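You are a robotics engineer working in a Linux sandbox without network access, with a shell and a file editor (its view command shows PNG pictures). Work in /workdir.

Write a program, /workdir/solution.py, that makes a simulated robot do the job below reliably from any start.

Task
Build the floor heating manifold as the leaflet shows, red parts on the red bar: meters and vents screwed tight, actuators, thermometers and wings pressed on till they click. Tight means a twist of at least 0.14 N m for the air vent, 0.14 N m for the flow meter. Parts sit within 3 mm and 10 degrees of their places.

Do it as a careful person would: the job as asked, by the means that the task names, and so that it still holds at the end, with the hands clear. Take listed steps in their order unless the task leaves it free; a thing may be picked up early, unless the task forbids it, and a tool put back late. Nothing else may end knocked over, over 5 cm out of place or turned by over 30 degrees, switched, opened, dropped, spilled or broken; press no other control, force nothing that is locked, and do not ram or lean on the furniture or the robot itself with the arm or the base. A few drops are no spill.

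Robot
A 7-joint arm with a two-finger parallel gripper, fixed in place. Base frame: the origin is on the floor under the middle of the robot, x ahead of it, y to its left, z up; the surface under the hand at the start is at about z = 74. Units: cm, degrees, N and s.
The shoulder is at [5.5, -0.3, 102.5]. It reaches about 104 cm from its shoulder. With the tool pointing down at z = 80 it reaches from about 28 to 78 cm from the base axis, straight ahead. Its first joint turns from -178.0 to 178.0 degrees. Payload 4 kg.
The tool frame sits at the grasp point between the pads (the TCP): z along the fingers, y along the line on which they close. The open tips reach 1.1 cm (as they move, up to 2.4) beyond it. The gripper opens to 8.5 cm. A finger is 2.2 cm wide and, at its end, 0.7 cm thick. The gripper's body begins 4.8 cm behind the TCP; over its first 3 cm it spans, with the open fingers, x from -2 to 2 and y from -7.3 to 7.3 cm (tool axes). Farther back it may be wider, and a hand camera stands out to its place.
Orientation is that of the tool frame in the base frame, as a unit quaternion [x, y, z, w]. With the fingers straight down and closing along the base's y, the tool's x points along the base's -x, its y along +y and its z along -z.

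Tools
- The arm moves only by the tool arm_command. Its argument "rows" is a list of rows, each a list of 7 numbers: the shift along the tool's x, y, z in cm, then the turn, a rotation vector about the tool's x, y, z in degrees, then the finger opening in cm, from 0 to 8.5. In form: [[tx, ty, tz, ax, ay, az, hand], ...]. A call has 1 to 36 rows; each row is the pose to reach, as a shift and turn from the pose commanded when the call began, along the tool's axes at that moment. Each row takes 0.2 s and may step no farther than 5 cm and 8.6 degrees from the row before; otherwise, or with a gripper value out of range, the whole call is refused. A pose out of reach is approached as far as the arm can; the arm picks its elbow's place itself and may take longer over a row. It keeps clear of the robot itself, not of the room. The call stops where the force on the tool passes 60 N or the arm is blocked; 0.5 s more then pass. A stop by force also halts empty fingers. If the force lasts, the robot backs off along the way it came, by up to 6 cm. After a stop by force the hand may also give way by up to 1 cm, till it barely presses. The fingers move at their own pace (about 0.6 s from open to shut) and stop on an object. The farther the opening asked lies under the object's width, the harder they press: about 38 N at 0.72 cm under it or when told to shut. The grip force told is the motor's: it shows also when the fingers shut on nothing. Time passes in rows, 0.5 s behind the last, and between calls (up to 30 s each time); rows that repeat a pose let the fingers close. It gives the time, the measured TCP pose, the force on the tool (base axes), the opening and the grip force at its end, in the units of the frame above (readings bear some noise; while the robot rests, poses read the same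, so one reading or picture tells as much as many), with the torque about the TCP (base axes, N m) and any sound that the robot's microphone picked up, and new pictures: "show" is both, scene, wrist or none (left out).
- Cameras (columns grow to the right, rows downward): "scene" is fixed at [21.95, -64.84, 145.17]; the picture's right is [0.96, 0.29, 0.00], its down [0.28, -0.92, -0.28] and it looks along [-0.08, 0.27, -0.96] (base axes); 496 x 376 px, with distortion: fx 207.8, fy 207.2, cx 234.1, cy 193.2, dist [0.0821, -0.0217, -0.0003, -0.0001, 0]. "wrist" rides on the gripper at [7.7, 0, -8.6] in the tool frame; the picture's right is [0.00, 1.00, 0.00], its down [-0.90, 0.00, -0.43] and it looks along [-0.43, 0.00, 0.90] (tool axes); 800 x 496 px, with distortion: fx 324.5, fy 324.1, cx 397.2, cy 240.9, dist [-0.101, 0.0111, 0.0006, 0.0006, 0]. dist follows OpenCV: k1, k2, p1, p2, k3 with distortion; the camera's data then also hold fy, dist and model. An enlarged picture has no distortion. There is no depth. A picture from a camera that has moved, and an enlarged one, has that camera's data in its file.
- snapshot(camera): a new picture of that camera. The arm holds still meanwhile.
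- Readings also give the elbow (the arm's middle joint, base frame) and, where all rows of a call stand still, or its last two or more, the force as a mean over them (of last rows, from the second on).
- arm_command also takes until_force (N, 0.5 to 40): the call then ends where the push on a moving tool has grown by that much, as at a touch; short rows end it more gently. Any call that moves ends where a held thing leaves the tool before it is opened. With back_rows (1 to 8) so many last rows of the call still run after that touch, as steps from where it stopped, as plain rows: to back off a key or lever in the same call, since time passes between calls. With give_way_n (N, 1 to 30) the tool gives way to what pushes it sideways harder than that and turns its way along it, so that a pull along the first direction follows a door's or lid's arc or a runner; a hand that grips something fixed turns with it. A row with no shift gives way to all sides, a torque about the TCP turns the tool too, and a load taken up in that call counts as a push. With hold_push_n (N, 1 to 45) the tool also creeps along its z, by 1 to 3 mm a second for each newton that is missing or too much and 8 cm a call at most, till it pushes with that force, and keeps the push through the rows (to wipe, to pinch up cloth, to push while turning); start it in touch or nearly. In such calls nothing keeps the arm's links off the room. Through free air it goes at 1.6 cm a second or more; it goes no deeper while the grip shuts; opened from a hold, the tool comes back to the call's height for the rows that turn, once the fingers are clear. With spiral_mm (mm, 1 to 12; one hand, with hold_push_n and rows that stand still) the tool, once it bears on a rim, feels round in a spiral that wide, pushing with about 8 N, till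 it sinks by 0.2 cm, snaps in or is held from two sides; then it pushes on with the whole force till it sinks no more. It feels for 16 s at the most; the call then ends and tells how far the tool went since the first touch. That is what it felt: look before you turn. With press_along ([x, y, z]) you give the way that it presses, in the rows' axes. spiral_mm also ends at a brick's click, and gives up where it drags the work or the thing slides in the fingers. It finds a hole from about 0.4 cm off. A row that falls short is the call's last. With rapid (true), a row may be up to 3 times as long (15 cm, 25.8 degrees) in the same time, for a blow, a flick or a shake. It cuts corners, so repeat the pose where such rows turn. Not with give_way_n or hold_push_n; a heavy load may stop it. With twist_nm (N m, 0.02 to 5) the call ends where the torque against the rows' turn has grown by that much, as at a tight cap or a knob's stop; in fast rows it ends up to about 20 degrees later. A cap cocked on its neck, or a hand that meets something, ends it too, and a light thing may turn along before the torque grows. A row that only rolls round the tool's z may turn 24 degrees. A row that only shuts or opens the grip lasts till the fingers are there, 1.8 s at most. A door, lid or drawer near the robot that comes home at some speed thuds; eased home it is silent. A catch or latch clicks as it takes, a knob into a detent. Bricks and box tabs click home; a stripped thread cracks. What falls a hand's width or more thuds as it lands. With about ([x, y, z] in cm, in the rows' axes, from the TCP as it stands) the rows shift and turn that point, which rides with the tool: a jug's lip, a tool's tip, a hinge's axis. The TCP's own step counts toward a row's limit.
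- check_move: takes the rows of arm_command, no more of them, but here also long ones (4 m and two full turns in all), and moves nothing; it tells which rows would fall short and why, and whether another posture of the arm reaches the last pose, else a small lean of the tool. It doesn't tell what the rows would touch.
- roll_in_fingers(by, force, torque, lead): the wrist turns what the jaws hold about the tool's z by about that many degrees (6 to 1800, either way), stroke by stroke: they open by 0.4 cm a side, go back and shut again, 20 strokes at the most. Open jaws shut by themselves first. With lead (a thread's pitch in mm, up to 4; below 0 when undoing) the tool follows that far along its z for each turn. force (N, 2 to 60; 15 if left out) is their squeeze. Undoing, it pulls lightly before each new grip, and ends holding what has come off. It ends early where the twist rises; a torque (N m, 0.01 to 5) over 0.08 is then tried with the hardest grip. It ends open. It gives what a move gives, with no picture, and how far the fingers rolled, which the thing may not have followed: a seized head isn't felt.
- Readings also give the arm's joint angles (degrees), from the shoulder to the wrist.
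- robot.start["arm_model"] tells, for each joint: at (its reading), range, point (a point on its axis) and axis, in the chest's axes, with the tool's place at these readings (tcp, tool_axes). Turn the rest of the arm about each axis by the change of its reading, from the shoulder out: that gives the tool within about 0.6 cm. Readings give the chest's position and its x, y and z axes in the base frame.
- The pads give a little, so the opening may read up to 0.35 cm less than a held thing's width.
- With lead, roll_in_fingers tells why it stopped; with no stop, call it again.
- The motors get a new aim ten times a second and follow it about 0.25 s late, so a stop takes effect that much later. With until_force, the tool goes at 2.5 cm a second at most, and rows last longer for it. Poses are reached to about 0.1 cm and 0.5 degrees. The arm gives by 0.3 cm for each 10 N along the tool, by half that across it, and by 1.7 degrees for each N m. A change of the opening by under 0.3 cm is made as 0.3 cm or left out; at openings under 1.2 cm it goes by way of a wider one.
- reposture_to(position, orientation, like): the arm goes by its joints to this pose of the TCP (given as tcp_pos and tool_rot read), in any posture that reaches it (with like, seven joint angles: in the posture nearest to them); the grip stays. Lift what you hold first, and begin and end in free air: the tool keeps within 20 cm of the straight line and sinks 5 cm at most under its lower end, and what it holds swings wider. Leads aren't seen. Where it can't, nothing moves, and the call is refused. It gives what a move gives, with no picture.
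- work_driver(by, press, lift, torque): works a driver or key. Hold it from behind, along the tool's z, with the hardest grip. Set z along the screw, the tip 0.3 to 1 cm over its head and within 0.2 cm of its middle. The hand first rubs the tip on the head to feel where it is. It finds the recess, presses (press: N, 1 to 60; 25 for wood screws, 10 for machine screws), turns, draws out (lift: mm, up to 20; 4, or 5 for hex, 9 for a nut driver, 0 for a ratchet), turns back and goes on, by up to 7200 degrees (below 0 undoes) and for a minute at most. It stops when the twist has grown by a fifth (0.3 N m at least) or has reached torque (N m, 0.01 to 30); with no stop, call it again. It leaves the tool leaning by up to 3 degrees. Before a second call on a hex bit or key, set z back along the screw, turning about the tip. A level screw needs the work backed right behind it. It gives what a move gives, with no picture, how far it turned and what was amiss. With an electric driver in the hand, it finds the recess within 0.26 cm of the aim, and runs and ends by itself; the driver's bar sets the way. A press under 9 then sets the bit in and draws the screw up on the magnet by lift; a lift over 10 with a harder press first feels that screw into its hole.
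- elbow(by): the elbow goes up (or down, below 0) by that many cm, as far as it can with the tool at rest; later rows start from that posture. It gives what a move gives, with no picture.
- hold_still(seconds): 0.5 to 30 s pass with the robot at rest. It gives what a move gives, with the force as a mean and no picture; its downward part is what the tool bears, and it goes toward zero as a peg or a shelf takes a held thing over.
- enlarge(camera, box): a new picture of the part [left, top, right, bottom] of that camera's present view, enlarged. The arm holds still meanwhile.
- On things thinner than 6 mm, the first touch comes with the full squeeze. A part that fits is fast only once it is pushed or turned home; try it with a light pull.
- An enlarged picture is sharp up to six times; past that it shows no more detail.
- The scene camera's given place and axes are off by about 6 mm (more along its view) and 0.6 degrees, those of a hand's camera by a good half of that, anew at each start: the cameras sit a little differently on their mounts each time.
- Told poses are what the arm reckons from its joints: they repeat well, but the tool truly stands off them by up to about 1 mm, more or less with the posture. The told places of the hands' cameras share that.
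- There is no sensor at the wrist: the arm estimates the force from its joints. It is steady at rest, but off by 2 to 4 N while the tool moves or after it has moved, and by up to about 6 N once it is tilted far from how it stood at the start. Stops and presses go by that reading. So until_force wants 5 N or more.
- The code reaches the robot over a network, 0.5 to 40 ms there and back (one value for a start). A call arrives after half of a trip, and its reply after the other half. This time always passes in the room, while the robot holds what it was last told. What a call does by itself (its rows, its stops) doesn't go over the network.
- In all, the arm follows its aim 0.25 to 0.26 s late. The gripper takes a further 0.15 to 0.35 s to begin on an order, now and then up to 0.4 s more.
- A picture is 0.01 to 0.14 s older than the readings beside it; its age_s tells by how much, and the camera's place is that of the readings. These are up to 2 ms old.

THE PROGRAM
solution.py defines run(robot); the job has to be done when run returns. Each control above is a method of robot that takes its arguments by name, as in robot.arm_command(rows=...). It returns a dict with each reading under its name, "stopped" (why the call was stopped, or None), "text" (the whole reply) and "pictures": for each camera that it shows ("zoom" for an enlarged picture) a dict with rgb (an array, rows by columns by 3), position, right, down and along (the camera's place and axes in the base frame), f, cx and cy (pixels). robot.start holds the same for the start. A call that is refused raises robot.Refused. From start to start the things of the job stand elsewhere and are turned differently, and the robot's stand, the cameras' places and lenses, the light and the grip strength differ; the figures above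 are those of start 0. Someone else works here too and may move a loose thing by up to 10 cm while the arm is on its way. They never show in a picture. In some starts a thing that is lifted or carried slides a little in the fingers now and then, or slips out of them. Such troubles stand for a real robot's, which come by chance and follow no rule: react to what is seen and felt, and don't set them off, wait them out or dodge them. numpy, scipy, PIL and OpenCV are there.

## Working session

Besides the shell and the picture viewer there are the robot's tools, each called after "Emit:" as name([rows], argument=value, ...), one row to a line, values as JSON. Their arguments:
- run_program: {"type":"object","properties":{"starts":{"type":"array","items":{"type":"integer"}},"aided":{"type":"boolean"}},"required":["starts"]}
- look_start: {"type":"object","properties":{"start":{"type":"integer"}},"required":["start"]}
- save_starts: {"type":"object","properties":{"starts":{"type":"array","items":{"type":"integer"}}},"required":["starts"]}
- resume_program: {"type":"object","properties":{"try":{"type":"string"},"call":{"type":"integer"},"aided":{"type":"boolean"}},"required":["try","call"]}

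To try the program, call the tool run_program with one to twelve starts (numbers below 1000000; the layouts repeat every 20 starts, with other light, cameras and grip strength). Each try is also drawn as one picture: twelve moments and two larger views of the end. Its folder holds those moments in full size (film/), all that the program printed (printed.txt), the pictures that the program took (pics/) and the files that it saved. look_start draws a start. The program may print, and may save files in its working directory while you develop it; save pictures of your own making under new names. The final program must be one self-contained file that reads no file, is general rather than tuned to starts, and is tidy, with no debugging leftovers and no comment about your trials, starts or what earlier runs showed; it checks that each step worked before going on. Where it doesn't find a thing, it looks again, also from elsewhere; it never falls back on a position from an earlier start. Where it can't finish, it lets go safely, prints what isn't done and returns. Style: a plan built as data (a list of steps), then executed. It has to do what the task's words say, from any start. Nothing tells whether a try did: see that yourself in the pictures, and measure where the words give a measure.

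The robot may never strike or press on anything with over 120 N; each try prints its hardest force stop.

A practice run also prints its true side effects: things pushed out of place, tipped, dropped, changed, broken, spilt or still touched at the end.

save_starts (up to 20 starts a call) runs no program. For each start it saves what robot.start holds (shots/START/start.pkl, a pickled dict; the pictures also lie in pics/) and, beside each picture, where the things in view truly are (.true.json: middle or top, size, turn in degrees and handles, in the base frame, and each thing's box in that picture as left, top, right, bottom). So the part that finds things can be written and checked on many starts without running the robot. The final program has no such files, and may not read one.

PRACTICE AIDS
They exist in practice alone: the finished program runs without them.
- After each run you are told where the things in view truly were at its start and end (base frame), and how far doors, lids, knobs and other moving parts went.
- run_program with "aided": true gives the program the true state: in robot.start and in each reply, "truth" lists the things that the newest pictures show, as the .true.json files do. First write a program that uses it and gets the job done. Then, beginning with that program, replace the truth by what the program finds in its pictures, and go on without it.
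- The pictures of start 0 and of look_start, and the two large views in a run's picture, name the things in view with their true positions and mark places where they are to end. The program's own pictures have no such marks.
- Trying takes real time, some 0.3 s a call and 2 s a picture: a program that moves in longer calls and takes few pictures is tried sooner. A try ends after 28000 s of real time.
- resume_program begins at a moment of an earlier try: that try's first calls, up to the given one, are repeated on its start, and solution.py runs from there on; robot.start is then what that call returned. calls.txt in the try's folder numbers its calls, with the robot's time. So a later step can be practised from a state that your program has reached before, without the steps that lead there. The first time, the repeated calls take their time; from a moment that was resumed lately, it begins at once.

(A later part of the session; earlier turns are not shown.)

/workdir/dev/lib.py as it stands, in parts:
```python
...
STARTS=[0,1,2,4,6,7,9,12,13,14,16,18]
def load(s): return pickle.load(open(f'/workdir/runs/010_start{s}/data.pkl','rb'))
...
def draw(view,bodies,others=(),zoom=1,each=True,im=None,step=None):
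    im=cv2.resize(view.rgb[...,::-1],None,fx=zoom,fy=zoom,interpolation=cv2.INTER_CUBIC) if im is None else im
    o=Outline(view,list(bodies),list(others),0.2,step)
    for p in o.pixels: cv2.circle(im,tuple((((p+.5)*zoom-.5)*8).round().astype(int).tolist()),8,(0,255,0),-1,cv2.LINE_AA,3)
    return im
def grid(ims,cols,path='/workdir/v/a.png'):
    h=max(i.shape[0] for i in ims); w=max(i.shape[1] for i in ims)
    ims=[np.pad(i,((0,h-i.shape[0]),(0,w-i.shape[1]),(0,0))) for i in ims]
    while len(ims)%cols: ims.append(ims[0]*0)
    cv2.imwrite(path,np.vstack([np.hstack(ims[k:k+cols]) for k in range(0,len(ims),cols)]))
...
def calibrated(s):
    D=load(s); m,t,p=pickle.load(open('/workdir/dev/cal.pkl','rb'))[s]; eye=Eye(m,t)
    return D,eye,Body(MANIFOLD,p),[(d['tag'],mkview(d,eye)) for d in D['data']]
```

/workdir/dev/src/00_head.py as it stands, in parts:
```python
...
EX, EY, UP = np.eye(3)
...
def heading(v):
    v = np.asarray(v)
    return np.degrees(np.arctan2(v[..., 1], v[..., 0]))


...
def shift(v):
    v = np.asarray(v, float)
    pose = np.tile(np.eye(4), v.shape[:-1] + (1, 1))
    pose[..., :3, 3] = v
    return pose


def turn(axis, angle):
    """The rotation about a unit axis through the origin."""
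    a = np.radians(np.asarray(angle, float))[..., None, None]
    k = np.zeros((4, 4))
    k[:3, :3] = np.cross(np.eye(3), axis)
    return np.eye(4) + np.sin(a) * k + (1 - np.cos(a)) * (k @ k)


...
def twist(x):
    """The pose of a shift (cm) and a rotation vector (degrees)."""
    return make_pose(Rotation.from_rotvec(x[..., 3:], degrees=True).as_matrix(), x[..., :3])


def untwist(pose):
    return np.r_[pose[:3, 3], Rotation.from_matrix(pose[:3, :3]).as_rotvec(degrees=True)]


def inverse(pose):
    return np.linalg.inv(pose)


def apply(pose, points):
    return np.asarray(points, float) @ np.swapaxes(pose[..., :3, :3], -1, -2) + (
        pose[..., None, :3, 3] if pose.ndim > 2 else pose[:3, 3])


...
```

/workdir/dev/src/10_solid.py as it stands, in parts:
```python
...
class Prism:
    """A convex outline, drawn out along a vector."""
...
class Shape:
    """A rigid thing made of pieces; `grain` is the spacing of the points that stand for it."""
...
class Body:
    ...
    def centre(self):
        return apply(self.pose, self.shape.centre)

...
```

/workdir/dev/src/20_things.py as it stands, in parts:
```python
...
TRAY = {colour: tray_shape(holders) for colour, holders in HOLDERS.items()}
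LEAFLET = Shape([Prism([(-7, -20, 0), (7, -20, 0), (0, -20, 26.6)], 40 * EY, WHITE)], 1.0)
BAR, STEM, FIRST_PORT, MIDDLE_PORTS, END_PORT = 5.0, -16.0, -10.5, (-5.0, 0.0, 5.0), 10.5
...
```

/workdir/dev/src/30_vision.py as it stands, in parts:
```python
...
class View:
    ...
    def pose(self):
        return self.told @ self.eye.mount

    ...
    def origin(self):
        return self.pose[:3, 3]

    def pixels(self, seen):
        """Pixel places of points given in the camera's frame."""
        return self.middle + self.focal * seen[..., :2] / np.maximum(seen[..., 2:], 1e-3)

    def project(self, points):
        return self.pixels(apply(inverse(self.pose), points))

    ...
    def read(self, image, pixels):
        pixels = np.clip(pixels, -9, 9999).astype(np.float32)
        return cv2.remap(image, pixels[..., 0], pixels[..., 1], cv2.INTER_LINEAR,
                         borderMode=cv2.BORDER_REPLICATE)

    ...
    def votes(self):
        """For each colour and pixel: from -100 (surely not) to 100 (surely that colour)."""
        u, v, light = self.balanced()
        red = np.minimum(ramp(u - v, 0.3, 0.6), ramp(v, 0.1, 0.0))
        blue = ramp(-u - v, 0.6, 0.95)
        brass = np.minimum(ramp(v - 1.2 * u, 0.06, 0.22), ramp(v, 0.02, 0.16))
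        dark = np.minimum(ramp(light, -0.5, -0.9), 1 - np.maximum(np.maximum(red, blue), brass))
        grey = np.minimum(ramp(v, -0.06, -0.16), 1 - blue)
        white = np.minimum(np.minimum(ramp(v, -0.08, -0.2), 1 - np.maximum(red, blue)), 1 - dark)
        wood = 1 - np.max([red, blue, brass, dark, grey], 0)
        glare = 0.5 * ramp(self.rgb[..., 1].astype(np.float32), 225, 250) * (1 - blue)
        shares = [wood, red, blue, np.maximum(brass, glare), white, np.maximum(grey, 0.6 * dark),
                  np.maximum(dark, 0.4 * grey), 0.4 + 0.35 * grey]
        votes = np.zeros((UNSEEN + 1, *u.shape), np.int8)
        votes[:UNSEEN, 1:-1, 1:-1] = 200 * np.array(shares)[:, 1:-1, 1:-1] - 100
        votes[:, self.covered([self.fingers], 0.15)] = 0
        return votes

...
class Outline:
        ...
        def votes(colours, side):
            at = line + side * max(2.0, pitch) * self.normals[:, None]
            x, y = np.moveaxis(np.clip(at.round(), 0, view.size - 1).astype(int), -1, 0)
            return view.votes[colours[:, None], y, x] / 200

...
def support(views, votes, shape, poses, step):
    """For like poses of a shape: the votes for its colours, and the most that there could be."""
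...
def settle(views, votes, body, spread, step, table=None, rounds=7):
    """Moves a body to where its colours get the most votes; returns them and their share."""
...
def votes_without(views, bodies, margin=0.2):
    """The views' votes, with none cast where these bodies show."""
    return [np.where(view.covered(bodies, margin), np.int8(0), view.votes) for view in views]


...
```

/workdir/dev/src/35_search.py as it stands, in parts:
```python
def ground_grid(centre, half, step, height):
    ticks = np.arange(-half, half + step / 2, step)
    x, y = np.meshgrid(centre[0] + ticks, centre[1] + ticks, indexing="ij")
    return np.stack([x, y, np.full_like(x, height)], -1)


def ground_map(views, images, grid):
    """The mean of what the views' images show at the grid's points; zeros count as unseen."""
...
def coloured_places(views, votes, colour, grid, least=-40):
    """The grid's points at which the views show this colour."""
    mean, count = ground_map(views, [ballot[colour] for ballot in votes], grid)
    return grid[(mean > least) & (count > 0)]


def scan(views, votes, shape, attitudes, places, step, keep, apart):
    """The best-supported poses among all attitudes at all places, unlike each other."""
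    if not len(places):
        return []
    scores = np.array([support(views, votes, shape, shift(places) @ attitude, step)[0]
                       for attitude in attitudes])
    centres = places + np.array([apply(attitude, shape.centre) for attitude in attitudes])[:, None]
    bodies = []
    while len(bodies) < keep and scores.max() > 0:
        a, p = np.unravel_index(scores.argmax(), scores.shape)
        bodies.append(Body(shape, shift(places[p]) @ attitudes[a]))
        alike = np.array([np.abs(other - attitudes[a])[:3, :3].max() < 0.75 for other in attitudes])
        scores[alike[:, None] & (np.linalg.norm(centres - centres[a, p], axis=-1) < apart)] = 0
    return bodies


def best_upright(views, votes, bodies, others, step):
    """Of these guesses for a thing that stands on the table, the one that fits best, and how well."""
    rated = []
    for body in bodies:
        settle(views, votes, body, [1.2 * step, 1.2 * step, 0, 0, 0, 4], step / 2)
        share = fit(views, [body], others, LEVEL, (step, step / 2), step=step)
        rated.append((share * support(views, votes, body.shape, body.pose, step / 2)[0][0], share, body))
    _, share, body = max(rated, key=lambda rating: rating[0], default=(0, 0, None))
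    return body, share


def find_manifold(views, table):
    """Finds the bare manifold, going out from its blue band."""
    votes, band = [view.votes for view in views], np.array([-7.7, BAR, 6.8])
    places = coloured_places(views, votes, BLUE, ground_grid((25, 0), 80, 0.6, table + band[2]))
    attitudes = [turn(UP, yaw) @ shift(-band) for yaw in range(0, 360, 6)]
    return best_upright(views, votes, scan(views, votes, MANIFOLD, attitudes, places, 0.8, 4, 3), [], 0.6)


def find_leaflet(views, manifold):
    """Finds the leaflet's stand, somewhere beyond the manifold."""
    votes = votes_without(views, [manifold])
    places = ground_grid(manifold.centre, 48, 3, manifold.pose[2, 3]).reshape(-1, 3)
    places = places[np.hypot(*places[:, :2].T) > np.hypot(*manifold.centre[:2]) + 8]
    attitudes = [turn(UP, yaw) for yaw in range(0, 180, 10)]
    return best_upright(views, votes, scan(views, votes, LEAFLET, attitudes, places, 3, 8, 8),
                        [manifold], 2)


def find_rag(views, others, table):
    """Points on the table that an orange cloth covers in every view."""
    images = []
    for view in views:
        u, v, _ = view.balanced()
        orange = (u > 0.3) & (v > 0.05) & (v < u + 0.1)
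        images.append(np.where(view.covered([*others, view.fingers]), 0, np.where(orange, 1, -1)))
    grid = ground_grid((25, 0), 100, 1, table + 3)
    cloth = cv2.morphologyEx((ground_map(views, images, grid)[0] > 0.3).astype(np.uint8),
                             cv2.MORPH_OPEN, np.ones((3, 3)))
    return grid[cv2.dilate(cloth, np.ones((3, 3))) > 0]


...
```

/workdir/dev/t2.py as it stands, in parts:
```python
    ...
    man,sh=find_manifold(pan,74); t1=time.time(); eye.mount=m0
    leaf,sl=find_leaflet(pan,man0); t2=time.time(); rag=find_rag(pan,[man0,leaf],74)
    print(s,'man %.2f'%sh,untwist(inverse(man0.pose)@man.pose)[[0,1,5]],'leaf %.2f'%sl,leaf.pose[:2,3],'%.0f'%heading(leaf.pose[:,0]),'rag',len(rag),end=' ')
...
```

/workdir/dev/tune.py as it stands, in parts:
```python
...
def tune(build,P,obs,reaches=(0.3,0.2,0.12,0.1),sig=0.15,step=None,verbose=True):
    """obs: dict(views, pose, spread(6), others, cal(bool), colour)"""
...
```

View /workdir/v/a.png

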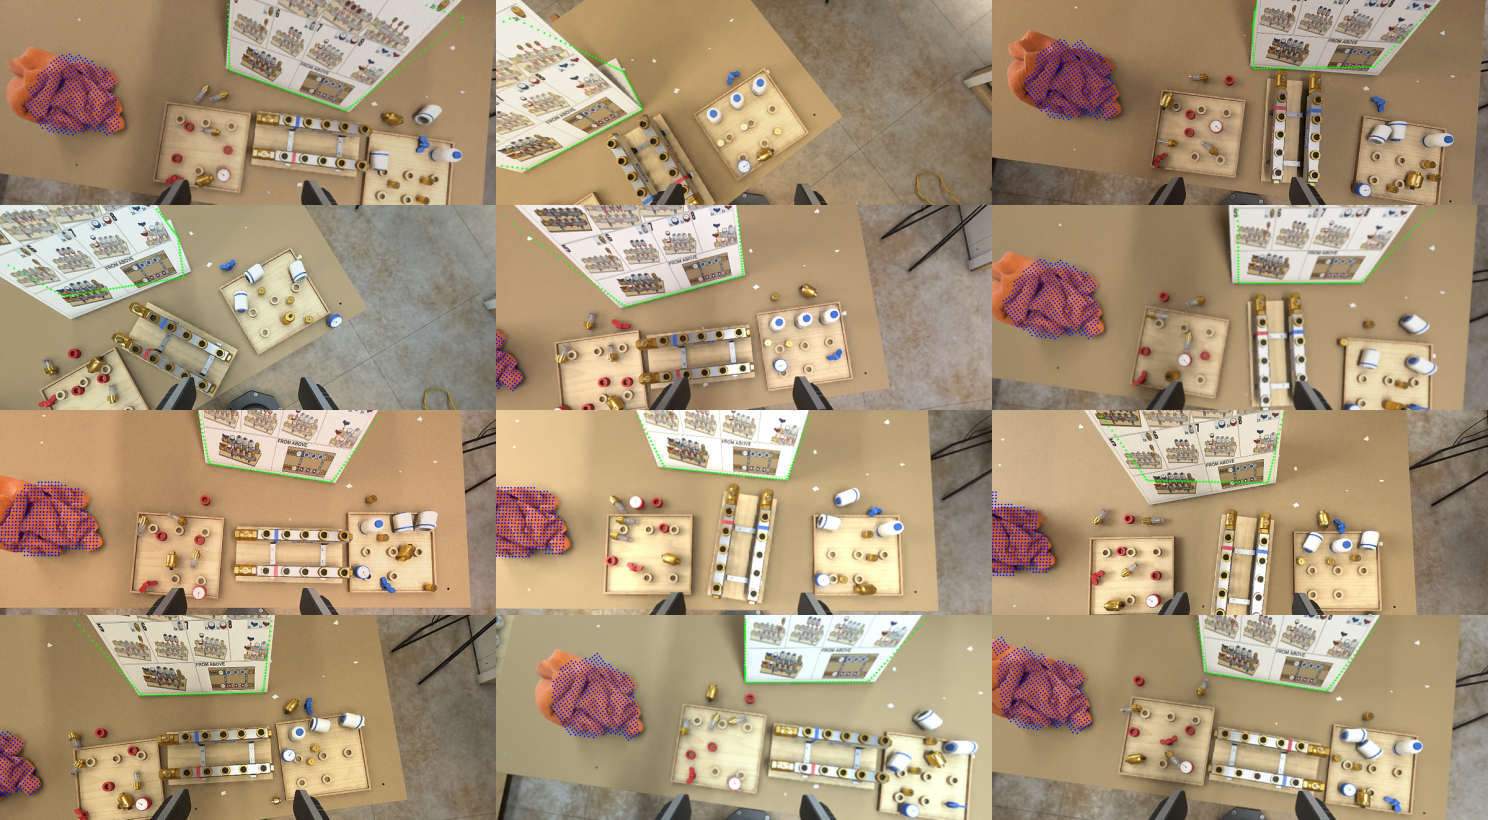

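```bash
cd /workdir; cat > dev/t3.py <<'E'
exec(open('/workdir/dev/tune.py').read())
big=pickle.load(open('dev/big.pkl','rb')); obs=[]
for s in (1,6,9,12,14,16,18,2):
    D,eye,man0,V=calibrated(s); obs.append(dict(views=[v for t,v in V if t[0]!='cal'],pose=big[s][0],spread=[2,2,1e-3,1e-3,1e-3,5],others=[man0]))
def build(p,c): return Shape([Prism([(-p['d'], -p['w'], 0), (p['d'], -p['w'], 0), (0, -p['w'], p['h'])], 2*p['w'] * EY, WHITE)], 1.0)
P=tune(build,dict(d=5.5,w=19.,h=26.6),obs,reaches=(3,3,2,2,1,1,.5),sig=2)
ims=[draw(v,[Body(build(P,0),ob['pose'])])[:330] for ob in obs[:2] for v in ob['views'][1:4]]
for s in (6,14):
    D,eye,man0,V=calibrated(s); pan=[v for t,v in V if t[0]=='pan']; votes=[v.votes for v in pan]
    print(support(pan,votes,MANIFOLD,man0.pose,0.8), coloured_places(pan,votes,BLUE,ground_grid(apply(man0.pose,[-7.7,5,6.8]),2,.6,80.8)).shape,[support([v],[v.votes],MANIFOLD,man0.pose,0.8)[0].round() for v in pan])
v=pan[3]; ims+=[cv2.cvtColor((v.votes[c].astype(int)+100).astype(np.uint8),8)[:330] for c in (BLUE,BRASS)]+[v.rgb[:330,:,::-1]]
grid([cv2.resize(i,None,fx=.7,fy=.7,interpolation=cv2.INTER_AREA) for i in ims],3)
E
python3 dev/t3.py
```

```text
d=5.893(32) w=18.921(12) h=26.485(44) | share 0.66 8
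(array([4547.14]), array([14163.11])) (12, 3) [array([2029.]), array([1571.]), array([947.]), array([0.]), array([0.])]
(array([6276.29]), array([17520.67])) (12, 3) [array([2322.]), array([2126.]), array([1684.]), array([145.]), array([0.])]
```

View /workdir/v/a.png

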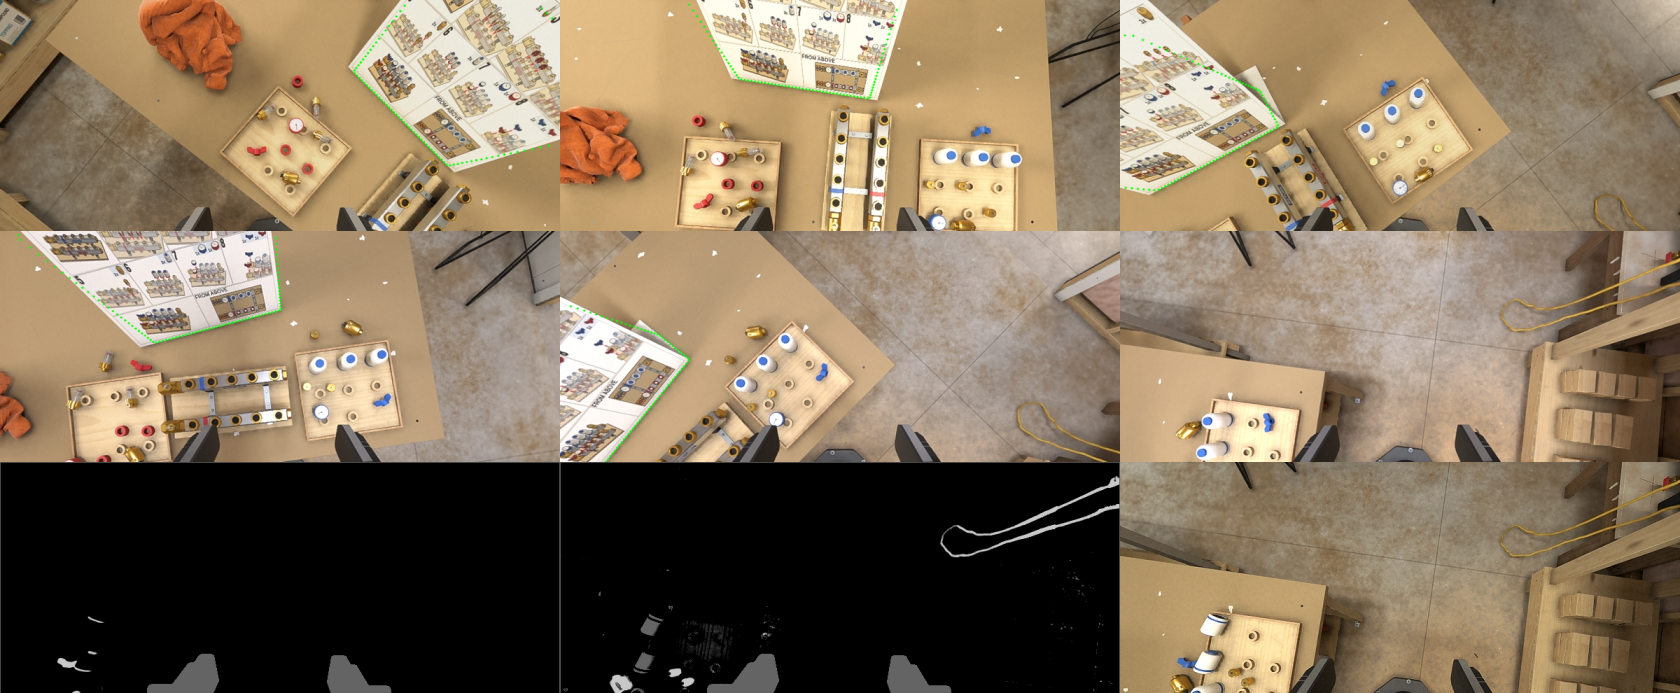

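```bash
cd /workdir; sed -i 's/0.4 + 0.35 \* grey\]/0.42 + 0.14 * grey]/' dev/src/30_vision.py
cat > dev/t3.py <<'E'
exec(open('/workdir/dev/tune.py').read())
big=pickle.load(open('dev/big.pkl','rb'))
for s in (1,9,12,16):
    D,eye,man0,V=calibrated(s); views=[v for t,v in V if t[0]=='pan']; pose=big[s][0]
    if pose[:2,0]@pose[:2,3]<0: pose=pose@turn(UP,180)
    masks=[]
    for v in views:
        m=cv2.morphologyEx((v.votes[WHITE]>0).astype(np.uint8),cv2.MORPH_CLOSE,np.ones((31,31))); masks.append(m*2.-1)
    def corners(x): return apply(pose@twist(np.r_[x[0],x[1],0,0,0,x[2]]),[(-6,-x[3],0),(-6,x[3],0),(-6+x[4],x[3],26.6),(-6+x[4],-x[3],26.6)])
    def cost(x):
        t=0
        for v,m in zip(views,masks):
            P=corners(x); c=apply(inverse(v.pose),P)
            if c[:,2].min()<2: continue
            im=np.zeros(m.shape,np.uint8); cv2.fillConvexPoly(im,(v.pixels(c)*16).round().astype(np.int32),255,cv2.LINE_AA,4); t-=(im*m)[:290].sum()/255
        return t
    from scipy.optimize import minimize
    x=np.array([0,0,0,19,6.]); 
    for k in range(2): x=minimize(cost,x,method='Nelder-Mead',options=dict(initial_simplex=np.vstack([x,x+np.eye(5)*1.5]),xatol=.03,fatol=3)).x
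    print(s,x)
for s in (6,14,4):
    D,eye,man0,V=calibrated(s); pan=[v for t,v in V if t[0]=='pan']; eye.mount=np.eye(4); man,sh=find_manifold(pan,74); print(sh,untwist(inverse(man0.pose)@man.pose))
E
python3 dev/t3.py
```

```text
1 [-0.94  0.9  -0.07 21.46 16.45]
9 [-0.89 -0.19  0.21 21.54 17.21]
12 [-0.93  0.7  -0.27 21.12 13.86]
16 [-0.95 -0.96 -0.   21.23 14.76]Traceback (most recent call last):
  File "/workdir/dev/t3.py", line 22, in <module>
    D,eye,man0,V=calibrated(s); pan=[v for t,v in V if t[0]=='pan']; eye.mount=np.eye(4); man,sh=find_manifold(pan,74); print(sh,untwist(inverse(man0.pose)@man.pose))
                                                                                                                                                            ^^^^^^^^
AttributeError: 'NoneType' object has no attribute 'pose'
```

```bash
cd /workdir; python3 - <<'E'
p='/workdir/dev/src/20_things.py'; s=open(p).read()
s=s.replace("Prism([(-7, -20, 0), (7, -20, 0), (0, -20, 26.6)], 40 * EY, WHITE)","Prism([(-7, -21.2, 0), (7, -21.2, 0), (7, -21.2, 26.6)], 42.4 * EY, WHITE)")
open(p,'w').write(s)
p='/workdir/dev/src/35_search.py'; s=open(p).read()
s=s.replace('''    scores = np.array([support(views, votes, shape, shift(places) @ attitude, step)[0]
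                       for attitude in attitudes])
''','''    scores = np.zeros((len(attitudes), len(places)))
    tiles = np.unique((places - places.min(0)) // 35, axis=0, return_inverse=True)[1].ravel()
    for tile in (tiles == index for index in range(tiles.max() + 1)):
        for row, attitude in zip(scores, attitudes):
            got, most = support(views, votes, shape, shift(places[tile]) @ attitude, step)
            row[tile] = got + 0.25 * most
''')
s=s.replace("attitudes = [turn(UP, yaw) for yaw in range(0, 180, 10)]","attitudes = [turn(UP, heading(manifold.centre) + yaw) for yaw in range(-70, 71, 10)]")
open(p,'w').write(s)
E
python3 dev/t2.py | cut -c1-100
```

```text
0 man 0.71 [-0.16 -0.38 -0.19] leaf 0.84 [ 55.31 -56.79] -56 rag 528 | tray 0.58 0.65 [ 52.62 -18.24
1 man 0.70 [-0.48  0.32 -0.11] leaf 0.81 [83.65  8.77] -9 rag 524 | tray 0.59 0.70 [49.57 30.1 ] -3.
2 man 0.64 [ 0.2  -0.45 -0.49] leaf 0.84 [ 54.77 -68.91] -41 rag 537 | tray 0.62 0.72 [ 55.47 -21.48
4 man 0.56 [-0.31  0.16  1.12] leaf 0.88 [ 64.43 -60.27] -53 rag 581 | tray 0.60 0.71 [ 60.32 -18.33
6 man 0.09 [-21.54 -50.19 -15.9 ] leaf 0.80 [52.54 61.93] 52 rag 469 | tray 0.62 0.73 [11.36 60.13] 
7 man 0.80 [-0.08 -0.09  0.27] leaf 0.84 [ 56.67 -61.89] -37 rag 560 | tray 0.55 0.67 [ 55.63 -14.2 
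9 man 0.72 [-0.25  0.15  0.17] leaf 0.84 [88.06 -8.96] -9 rag 515 | tray 0.63 0.71 [54.44 20.98] -3.
12 man 0.63 [ 0.31 -0.05  0.01] leaf 0.83 [88.71  6.  ] -6 rag 526 | tray 0.64 0.73 [55.31 29.32] 0.
13 man 0.71 [0.5  0.18 0.28] leaf 0.59 [84.08 10.28] 15 rag 581 | tray 0.60 0.67 [48.83 34.28] 1.0 [
14 man 0.09 [-19.   -56.87  -9.69] leaf 0.88 [59.12 58.28] 39 rag 536 | tray 0.56 0.63 [14.84 56.54]
16 man 0.74 [ 0.32 -0.21 -0.14] leaf 0.89 [ 58.31 -66.23] -37 rag 562 | tray 0.57 0.70 [ 52.9  -25.5
18 man 0.83 [-0.07 -0.05 -0.03] leaf 0.87 [ 64.97 -57.4 ] -46 rag 602 | tray 0.58 0.66 [ 63.75 -14.9
```

View /workdir/v/a.png

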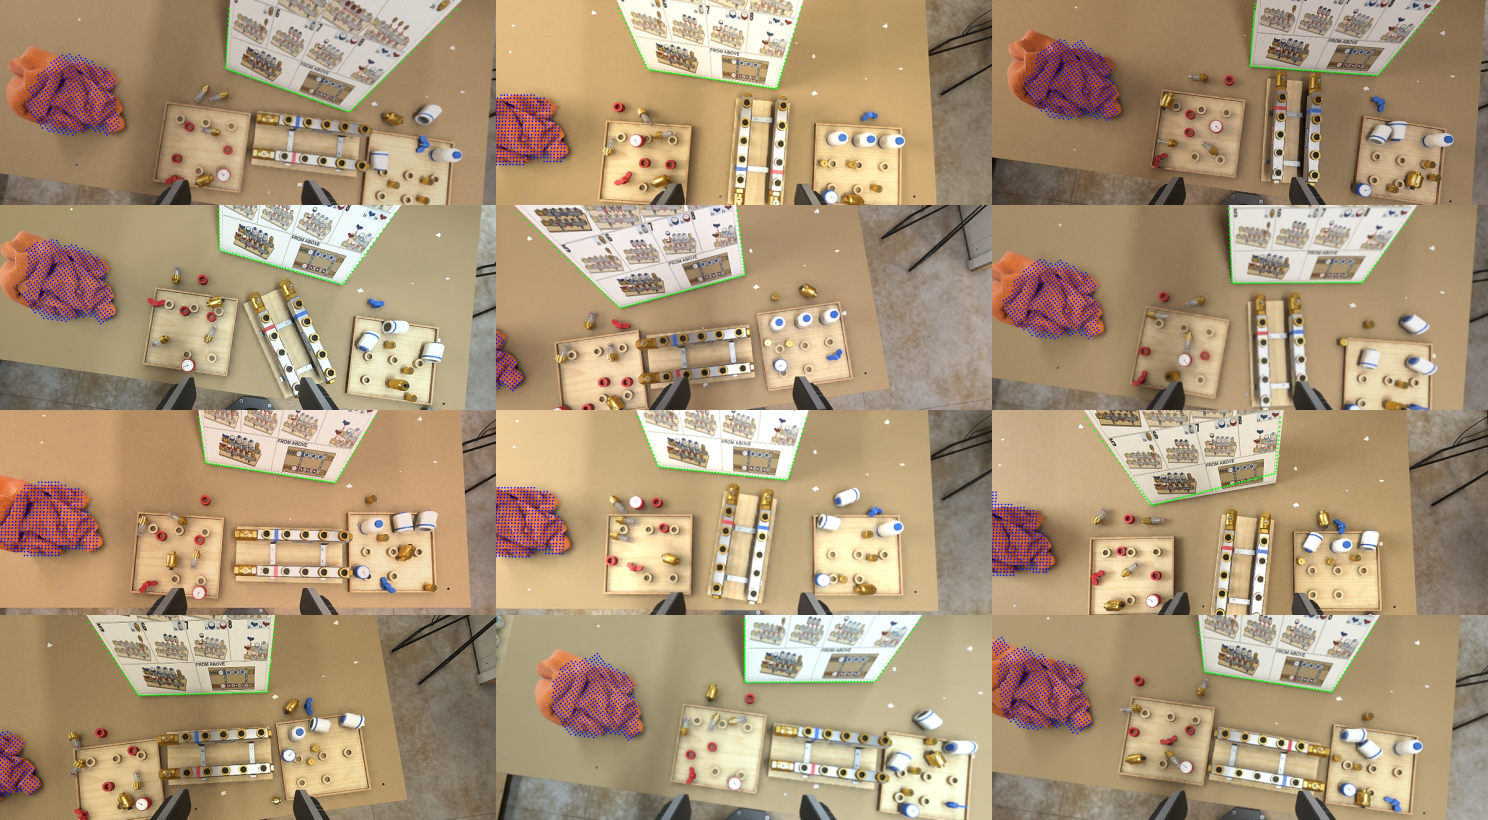

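```bash
cd /workdir; python3 - <<'E'
p='/workdir/dev/src/35_search.py'; s=open(p).read()
a=s.index('def best_upright'); b=s.index('def find_rag')
s=s[:a]+'''def rate_upright(views, votes, body, others, step):
    """Fits a guess at a thing that stands on the table; returns its merit and matched share."""
    settle(views, votes, body, [1.2 * step, 1.2 * step, 0, 0, 0, 4], step / 2)
    share = fit(views, [body], others, LEVEL, (step, step / 2), step=step)
    got, most = support(views, votes, body.shape, body.pose, step / 2)
    return share * (got[0] + 0.25 * most[0]), share, body


def best_rated(ratings, least):
    _, share, body = max(ratings, key=lambda rating: rating[0], default=(0, 0, None))
    return body if share > least else None


def find_manifold(views, table):
    """Finds the bare manifold in one of the views, going out from its blue band."""
    band, ratings = np.array([-7.7, BAR, 6.8]), []
    attitudes = [turn(UP, yaw) @ shift(-band) for yaw in range(0, 360, 6)]
    for view in views:
        grid = ground_grid(view.origin, 45, 0.7, table + band[2])
        places = coloured_places([view], [view.votes], BLUE, grid, 0)
        ratings += [rate_upright([view], [view.votes], guess, [], 0.6)
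                    for guess in scan([view], [view.votes], MANIFOLD, attitudes, places, 0.8, 2, 3)]
    return best_rated(ratings, 0.45)


def find_leaflet(views, manifold):
    """Finds the leaflet's stand, somewhere beyond the manifold."""
    votes = votes_without(views, [manifold])
    for ballot in votes:
        paper = cv2.morphologyEx(ballot[WHITE].astype(np.int16), cv2.MORPH_CLOSE, np.ones((21, 21)))
        ballot[WHITE] = np.where(ballot[WHITE] != 0, paper, 0)
    places = ground_grid(manifold.centre, 48, 3, manifold.pose[2, 3]).reshape(-1, 3)
    places = places[np.hypot(*places[:, :2].T) > np.hypot(*manifold.centre[:2]) + 8]
    attitudes = [turn(UP, heading(manifold.centre) + yaw) for yaw in range(-70, 71, 10)]
    return best_rated([rate_upright(views, votes, guess, [manifold], 2)
                       for guess in scan(views, votes, LEAFLET, attitudes, places, 3, 8, 8)], 0.4)


'''+s[b:]
open(p,'w').write(s)
p='/workdir/dev/t2.py'; s=open(p).read()
s=s.replace("man,sh=find_manifold(pan,74)","man=find_manifold(pan,74); sh=0").replace("leaf,sl=find_leaflet(pan,man0)","leaf=find_leaflet(pan,man0); sl=fit(pan,[leaf],[man0],LEVEL,(1,))")
open(p,'w').write(s)
E
python3 dev/t2.py | sed 's/|.*| tray//' | cut -c1-140
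```

```text
0 man 0.00 [-0.24  0.07 -0.22] leaf 0.82 [ 55.29 -56.8 ] -56 rag 528  0.54 0.64 [  7.14 -64.43] -44.8 [ 0.08 -0.   -0.02] t 1.7 0.9 1.9
1 man 0.00 [-0.13  0.6  -0.06] leaf 0.81 [83.65  8.75] -9 rag 524  0.54 0.64 [ 48.91 -35.76] -3.0 [ 0.05 -0.09 -0.13] t 0.9 0.7 1.7
2 man 0.00 [ 0.15 -0.18  0.28] leaf 0.85 [ 54.78 -68.91] -41 rag 537  0.55 0.63 [  9.87 -67.43] -46.1 [ 0.07 -0.04  0.33] t 0.7 0.7 1.9
4 man 0.00 [-0.36 -1.24 -0.22] leaf 0.86 [ 64.4  -60.29] -53 rag 581  0.49 0.61 [ 14.35 -64.31] -45.1 [ 0.    0.11 -0.09] t 1.3 0.7 1.9
6 man 0.00 [-0.72 -0.    0.12] leaf 0.80 [52.54 61.93] 52 rag 469  0.56 0.67 [57.25 14.17] 45.1 [ 0.1  -0.06 -0.14] t 1.0 0.8 1.9
7 man 0.00 [-0.11 -0.27  0.2 ] leaf 0.84 [ 56.67 -61.89] -37 rag 560  0.49 0.62 [  9.37 -60.33] -41.3 [ 0.03 -0.02 -0.15] t 0.9 0.7 1.8
9 man 0.00 [-0.4   0.51 -0.  ] leaf 0.85 [88.06 -8.94] -9 rag 515  0.52 0.63 [ 55.45 -45.55] 0.2 [ 0.08 -0.   -0.18] t 1.2 0.8 1.9
12 man 0.00 [ 0.15  0.41 -0.13] leaf 0.82 [88.71  6.  ] -6 rag 526  0.51 0.63 [ 55.28 -35.47] 0.1 [ 0.1   0.01 -0.02] t 1.4 0.7 1.9
13 man 0.00 [0.57 0.22 0.  ] leaf 0.80 [82.74  9.99] 10 rag 581  0.59 0.68 [ 50.52 -30.61] 0.1 [-0.   -0.02 -0.37] t 1.0 0.8 1.9
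14 man 0.00 [-0.27  0.42 -0.37] leaf 0.88 [59.12 58.29] 39 rag 536  0.55 0.64 [60.75 10.61] 45.0 [ 0.09 -0.04 -0.05] t 0.9 0.7 1.8
16 man 0.00 [ 0.3  -0.29 -0.13] leaf 0.89 [ 58.31 -66.23] -37 rag 562  0.50 0.63 [  6.94 -71.47] -44.8 [0.   0.06 0.09] t 0.7 0.7 1.9
18 man 0.00 [-0.17  0.03  0.02] leaf 0.86 [ 64.98 -57.39] -46 rag 602  0.49 0.59 [ 17.88 -60.84] -44.9 [ 0.04 -0.05  0.03] t 0.6 0.7 1.9
```

```bash
cd /workdir; cat > dev/src/25_plan.py <<'E'
@dataclass(frozen=True)
class Grip:
    """Where the pads can take a part: they close along `across` on a stretch of this width."""
    across: str
    width: float
    low: float
    high: float


@dataclass(eq=False)
class Kind:
    name: str
    shape: Shape
    colour: int
    rests: tuple
    grips: tuple
    period: float = 0.0


@dataclass(eq=False)
class Part(Body):
    kind: Kind = None


FLOW_METER = Kind("flow meter", METER, BRASS, (0, 82, 97), ())
LOCKING_RING = Kind("locking ring", RING, RED, (0, 90), ())
VALVE_INSERT = Kind("valve insert", INSERT, BRASS, (0, 90), ())
AIR_VENT = Kind("air vent", VENT, BRASS, (0, 90), ())
VALVE_ACTUATOR = Kind("actuator", ACTUATOR, BLUE, (0, 90, 180), ())
THERMOMETERS = {colour: Kind(f"{name} thermometer", THERMOMETER[colour], colour, (0, 45, 90, 180), ())
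                for colour, name in ((RED, "red"), (BLUE, "blue"))}
WINGS = {colour: Kind(f"{name} wing", WING[colour], colour, (0, 95), (), 180)
         for colour, name in ((RED, "red"), (BLUE, "blue"))}


E
cat >> dev/src/35_search.py <<'E'
def resting_attitudes(kind):
    """The ways in which a part may rest, each with its middle over the origin."""
    attitudes = []
    for tilt in kind.rests:
        yaws = range(0, 360, 24) if tilt % 180 else range(0, int(kind.period) or 1, 26)
        for yaw in yaws:
            attitude = turn(UP, yaw) @ turn(EX, tilt)
            x, y, _ = apply(attitude, kind.shape.centre)
            attitudes.append(shift([-x, -y, -apply(attitude, kind.shape.hull)[:, 2].min()]) @ attitude)
    return attitudes


def find_parts(views, wanted, others, centre, half, table):
    """Finds loose parts near a place; `wanted` tells how many of each kind there can be."""
    votes, guesses = votes_without(views, others), []
    disc = cv2.getStructuringElement(cv2.MORPH_ELLIPSE, (5, 5))
    for kind, count in wanted.items():
        grid, mask = ground_grid(centre, half, 0.8, table + 0.4), False
        for height in (1.2, np.ptp(kind.shape.hull[:, 2])):
            mean, seen = ground_map(views, [ballot[kind.colour] for ballot in votes], grid + height * UP)
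            mask = mask | ((mean > -30) & (seen > 0))
        places = grid[cv2.dilate(mask.astype(np.uint8), disc) > 0]
        for body in scan(views, votes, kind.shape, resting_attitudes(kind), places, 0.45, 4 * count + 8, 2):
            part = Part(body.shape, body.pose, kind)
            guesses.append((settle(views, votes, part, [0.45, 0.45, 0.35, 9, 9, 10], 0.3, table)[0], part))
    found = []
    while guesses:
        guesses.sort(key=lambda guess: guess[0])
        score, part = guesses.pop()
        if score <= 0:
            break
        if sum(other.kind is part.kind for other in found) >= wanted[part.kind]:
            continue
        rivals = [guess[1] for guess in guesses[::-1]
                  if guess[0] > 0.8 * score and np.linalg.norm(guess[1].centre - part.centre) < 1.5
                  and sum(other.kind is guess[1].kind for other in found) < wanted[guess[1].kind]]
        ratings = [rate_part(views, votes, guess, [*others, *found], table) for guess in [part, *rivals[:2]]]
        part = best_rated(ratings, 0.4)
        if part is not None:
            found.append(part)
            for view, ballot in zip(views, votes):
                covered = view.covered([part], 0.05)
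                ballot[:, covered] = np.minimum(ballot[:, covered], -10)
            guesses = [(support(views, votes, guess.shape, guess.pose, 0.3)[0][0], guess)
                       for _, guess in guesses if guess is not part]
    return found


def rate_part(views, votes, part, others, table):
    """Fits a guess at a loose part; returns its merit and matched share."""
    settle(views, votes, part, [0.15, 0.15, 0.2, 4, 4, 4], 0.15, table)
    share = fit(views, [part], others, 0.5 * FREE, (0.3, 0.15))
    got, most = support(views, votes, part.shape, part.pose, 0.15)
    return (0.5 + share) * got[0], share if got[0] > 0.2 * most[0] else 0, part


E
cat >> dev/lib.py <<'E'
WANT={1:{FLOW_METER:3,LOCKING_RING:3,AIR_VENT:1,THERMOMETERS[RED]:1,WINGS[RED]:1},-1:{VALVE_INSERT:3,VALVE_ACTUATOR:3,AIR_VENT:1,THERMOMETERS[BLUE]:1,WINGS[BLUE]:1}}
KINDS={k.name:k for w in WANT.values() for k in w}
ALL={k:sum(w.get(k,0) for w in WANT.values()) for k in KINDS.values()}
def foot(b): return apply(b.pose,b.shape.hull)[:,2].min()
E
cat > dev/t4.py <<'E'
exec(open('/workdir/dev/lib.py').read())
big=pickle.load(open('dev/big.pkl','rb')); out={}; ims=[]
for s in (STARTS if len(sys.argv)<2 else map(int,sys.argv[1:])):
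    D,eye,man,V=calibrated(s); leaf=Body(LEAFLET,big[s][0]); t0=time.time(); out[s]=[]; msg=''; errs=[]
    for i,side in enumerate((1,-1)):
        views=[v for t,v in V if t[0]=='survey' and t[1]==side]; c=big[s][1][i][:3,3]
        F=find_parts(views,ALL,[man,leaf],c,25,74); out[s]+=[(side,p.kind.name,p.pose) for p in F]
        for k in KINDS.values():
            n=sum(p.kind is k for p in F)
            if n!=WANT[side].get(k,0): msg+=' COUNT %s %d/%d;'%(k.name,n,WANT[side].get(k,0))
        for p in F:
            T=[t for t in D['truth'] if t['name'].split()[-1]==p.kind.name.split()[-1]]
            t=min(T,key=lambda t:np.linalg.norm(t['centre']-p.centre),default=None); sh=fit(views,[Body(p.shape,p.pose)],[q for q in F if q is not p]+[man],reaches=(.15,))
            if t is not None and np.linalg.norm(t['centre']-p.centre)<2.5:
                e=p.centre-t['centre']; errs.append(np.r_[e,p.tilt-t['tilt']])
                if np.linalg.norm(e)>.35 or abs(p.tilt-t['tilt'])>5 or sh<.6: msg+=' [%s %s tilt %d/%d sh %.2f]'%(p.kind.name,e,p.tilt,t['tilt'],sh)
            elif sh<.6: msg+=' [%s? %s sh %.2f]'%(p.kind.name,p.centre,sh)
        if len(sys.argv)>1: ims+=[draw(v,F,[man],step=.25) for v in views[:2]]
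    print(s,'%.1fs'%(time.time()-t0),'n',len(errs),'med',np.median(errs,0),'mad',np.median(np.abs(errs),0),msg)
if ims: grid(ims,2)
else: pickle.dump(out,open('dev/parts.pkl','wb'))
E
python3 dev/t4.py
```

```text
0 5.9s n 14 med [ 0.   -0.05  0.02  2.24] mad [0.05 0.09 0.08 3.33]  [flow meter [-0.19  0.39  0.27] tilt 83/97 sh 0.74] [locking ring [-0.02  0.04  0.07] tilt 176/0 sh 0.95] COUNT flow meter 1/0; COUNT valve insert 2/3;
1 4.6s n 15 med [0.   0.11 0.01 0.32] mad [0.06 0.11 0.03 1.27]  [locking ring [-0.05  0.11  0.01] tilt 179/0 sh 0.99] COUNT air vent 2/1; [valve insert [0.19 0.08 0.01] tilt 156/2 sh 0.78]
2 4.7s n 15 med [ 0.03  0.08 -0.    1.1 ] mad [0.03 0.08 0.08 1.25]  [air vent [-0.02  0.17  0.1 ] tilt 84/90 sh 0.84] COUNT flow meter 1/0; COUNT air vent 2/1; [blue wing [-0.09  0.11  0.16] tilt 106/101 sh 0.93] [flow meter? [ 33.03 -47.44  76.83] sh 0.54]
4 5.1s n 15 med [0.19 0.03 0.03 1.38] mad [0.19 0.03 0.06 1.6 ]  COUNT actuator 1/0; [locking ring [0.25 0.07 0.04] tilt 178/0 sh 0.98] COUNT air vent 2/1;
6 4.2s n 14 med [0.04 0.04 0.08 0.97] mad [0.04 0.05 0.09 1.12]  COUNT flow meter 1/0; COUNT valve insert 2/3;
7 4.8s n 15 med [-0.06 -0.03  0.08  2.2 ] mad [0.1  0.05 0.1  3.3 ]  COUNT air vent 2/1; [flow meter [-0.26 -0.1   0.12] tilt 74/97 sh 0.62] [locking ring [-0.06 -0.01  0.15] tilt 178/0 sh 0.98] [locking ring [-0.1   0.04  0.1 ] tilt 179/0 sh 0.97] [air vent? [ 42.45 -36.69  77.54] sh 0.43] COUNT flow meter 1/0; COUNT air vent 2/1; [valve insert [ 0.11  0.05 -0.26] tilt 80/0 sh 0.51]
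9 5.3s n 14 med [-0.05 -0.08  0.02  0.8 ] mad [0.07 0.08 0.05 1.02]  COUNT flow meter 1/0; COUNT actuator 2/3; [valve insert [ 0.08 -0.13  0.06] tilt 28/0 sh 0.65]
12 4.8s n 14 med [-0.19 -0.09  0.13  1.76] mad [0.19 0.11 0.13 3.11]  COUNT air vent 2/1; [locking ring [-0.16 -0.14  0.02] tilt 179/0 sh 0.98] [air vent? [56.12  4.08 77.07] sh 0.41] COUNT valve insert 2/3; [air vent [-0.19 -0.06  0.24] tilt 68/90 sh 0.69] [blue thermometer [-0.22  0.03  0.28] tilt 1/0 sh 0.90] [blue wing [-0.24  0.11  0.2 ] tilt 71/82 sh 0.71] [valve insert [-0.18 -0.03  0.19] tilt 17/0 sh 0.69] [valve insert [-0.24 -0.02  0.15] tilt 5/0 sh 0.77]
13 4.7s n 14 med [ 0.02 -0.17  0.16  1.25] mad [0.08 0.17 0.16 3.77]  [flow meter [ 0.23 -0.4   0.37] tilt 74/97 sh 0.71] [locking ring [ 0.15 -0.18  0.15] tilt 7/0 sh 0.79] COUNT valve insert 2/3; [blue wing [-0.01 -0.15  0.35] tilt 85/86 sh 0.75] [valve insert [ 0.02 -0.23  0.09] tilt 7/0 sh 0.80] [valve insert [ 0.01 -0.21  0.31] tilt 147/0 sh 0.63]
14 4.9s n 13 med [-0.04 -0.04  0.    0.86] mad [0.04 0.04 0.03 2.21]  COUNT actuator 1/0; [flow meter [-0.15 -0.1   0.08] tilt 82/88 sh 0.83] [locking ring [-0.02  0.01  0.  ] tilt 177/0 sh 0.96] [locking ring [-0.11  0.   -0.02] tilt 177/0 sh 0.99] [actuator? [34.26 37.82 77.42] sh 0.44] COUNT flow meter 1/0; COUNT valve insert 2/3; COUNT actuator 2/3;
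16 5.4s n 14 med [-0.12 -0.08 -0.04  2.2 ] mad [0.12 0.08 0.07 3.43]  COUNT actuator 1/0; [locking ring [-0.06 -0.06  0.01] tilt 178/0 sh 0.97] [actuator? [ 31.71 -44.01  77.41] sh 0.35] COUNT valve insert 2/3; [valve insert [-0.24 -0.21  0.02] tilt 142/0 sh 0.61]
18 8.1s n 14 med [ 0.16 -0.07 -0.1   1.02] mad [0.16 0.07 0.1  1.14]  COUNT valve insert 1/0; [flow meter? [ 45.71 -26.85  75.42] sh 0.55] COUNT valve insert 2/3; [valve insert [ 0.21 -0.15 -0.05] tilt 13/0 sh 0.90]
```

```bash
cd /workdir; cat > dev/t5.py <<'E'
exec(open('/workdir/dev/lib.py').read())
P=pickle.load(open('dev/parts.pkl','rb')); ims=[]
for s,name,xy in [(0,'valve insert',(8.2,-58.3)),(0,'flow meter',(62.4,-31.8)),(12,'valve insert',None),(13,'valve insert',None),(16,'valve insert',None),(7,'flow meter',None),(9,'valve actuator',None)]:
    D,eye,man,V=calibrated(s); F=[Part(KINDS[n].shape,p,KINDS[n]) for _,n,p in P[s]]
    T=[t for t in D['truth'] if t['name']==name]
    def bad(t):
        d=[np.linalg.norm(p.centre-t['centre'])+abs(p.tilt-t['tilt'])/30 for p in F if p.kind.name.split()[-1]==name.split()[-1]]; return min(d)
    t=max(T,key=bad); c=np.array(t['centre']); side=-1 if name!='flow meter' else 1
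    for v in [v for tg,v in V if tg[0]=='survey' and tg[1]==side]:
        u=v.project(c); z=3; M=np.array([[1.,0,130-z*u[0]],[0,1,130-z*u[1]]])
        ims.append(cv2.warpAffine(draw(v,F,zoom=z),M,(260,260)))
        vo=np.stack([v.votes[GLASS],v.votes[BRASS],v.votes[WHITE]],-1).astype(int)+100
        ims.append(cv2.warpAffine(cv2.resize(vo.astype(np.uint8),None,fx=z,fy=z),M,(260,260)))
grid(ims,6)
E
python3 dev/t5.py
```

```text
(no output)
```

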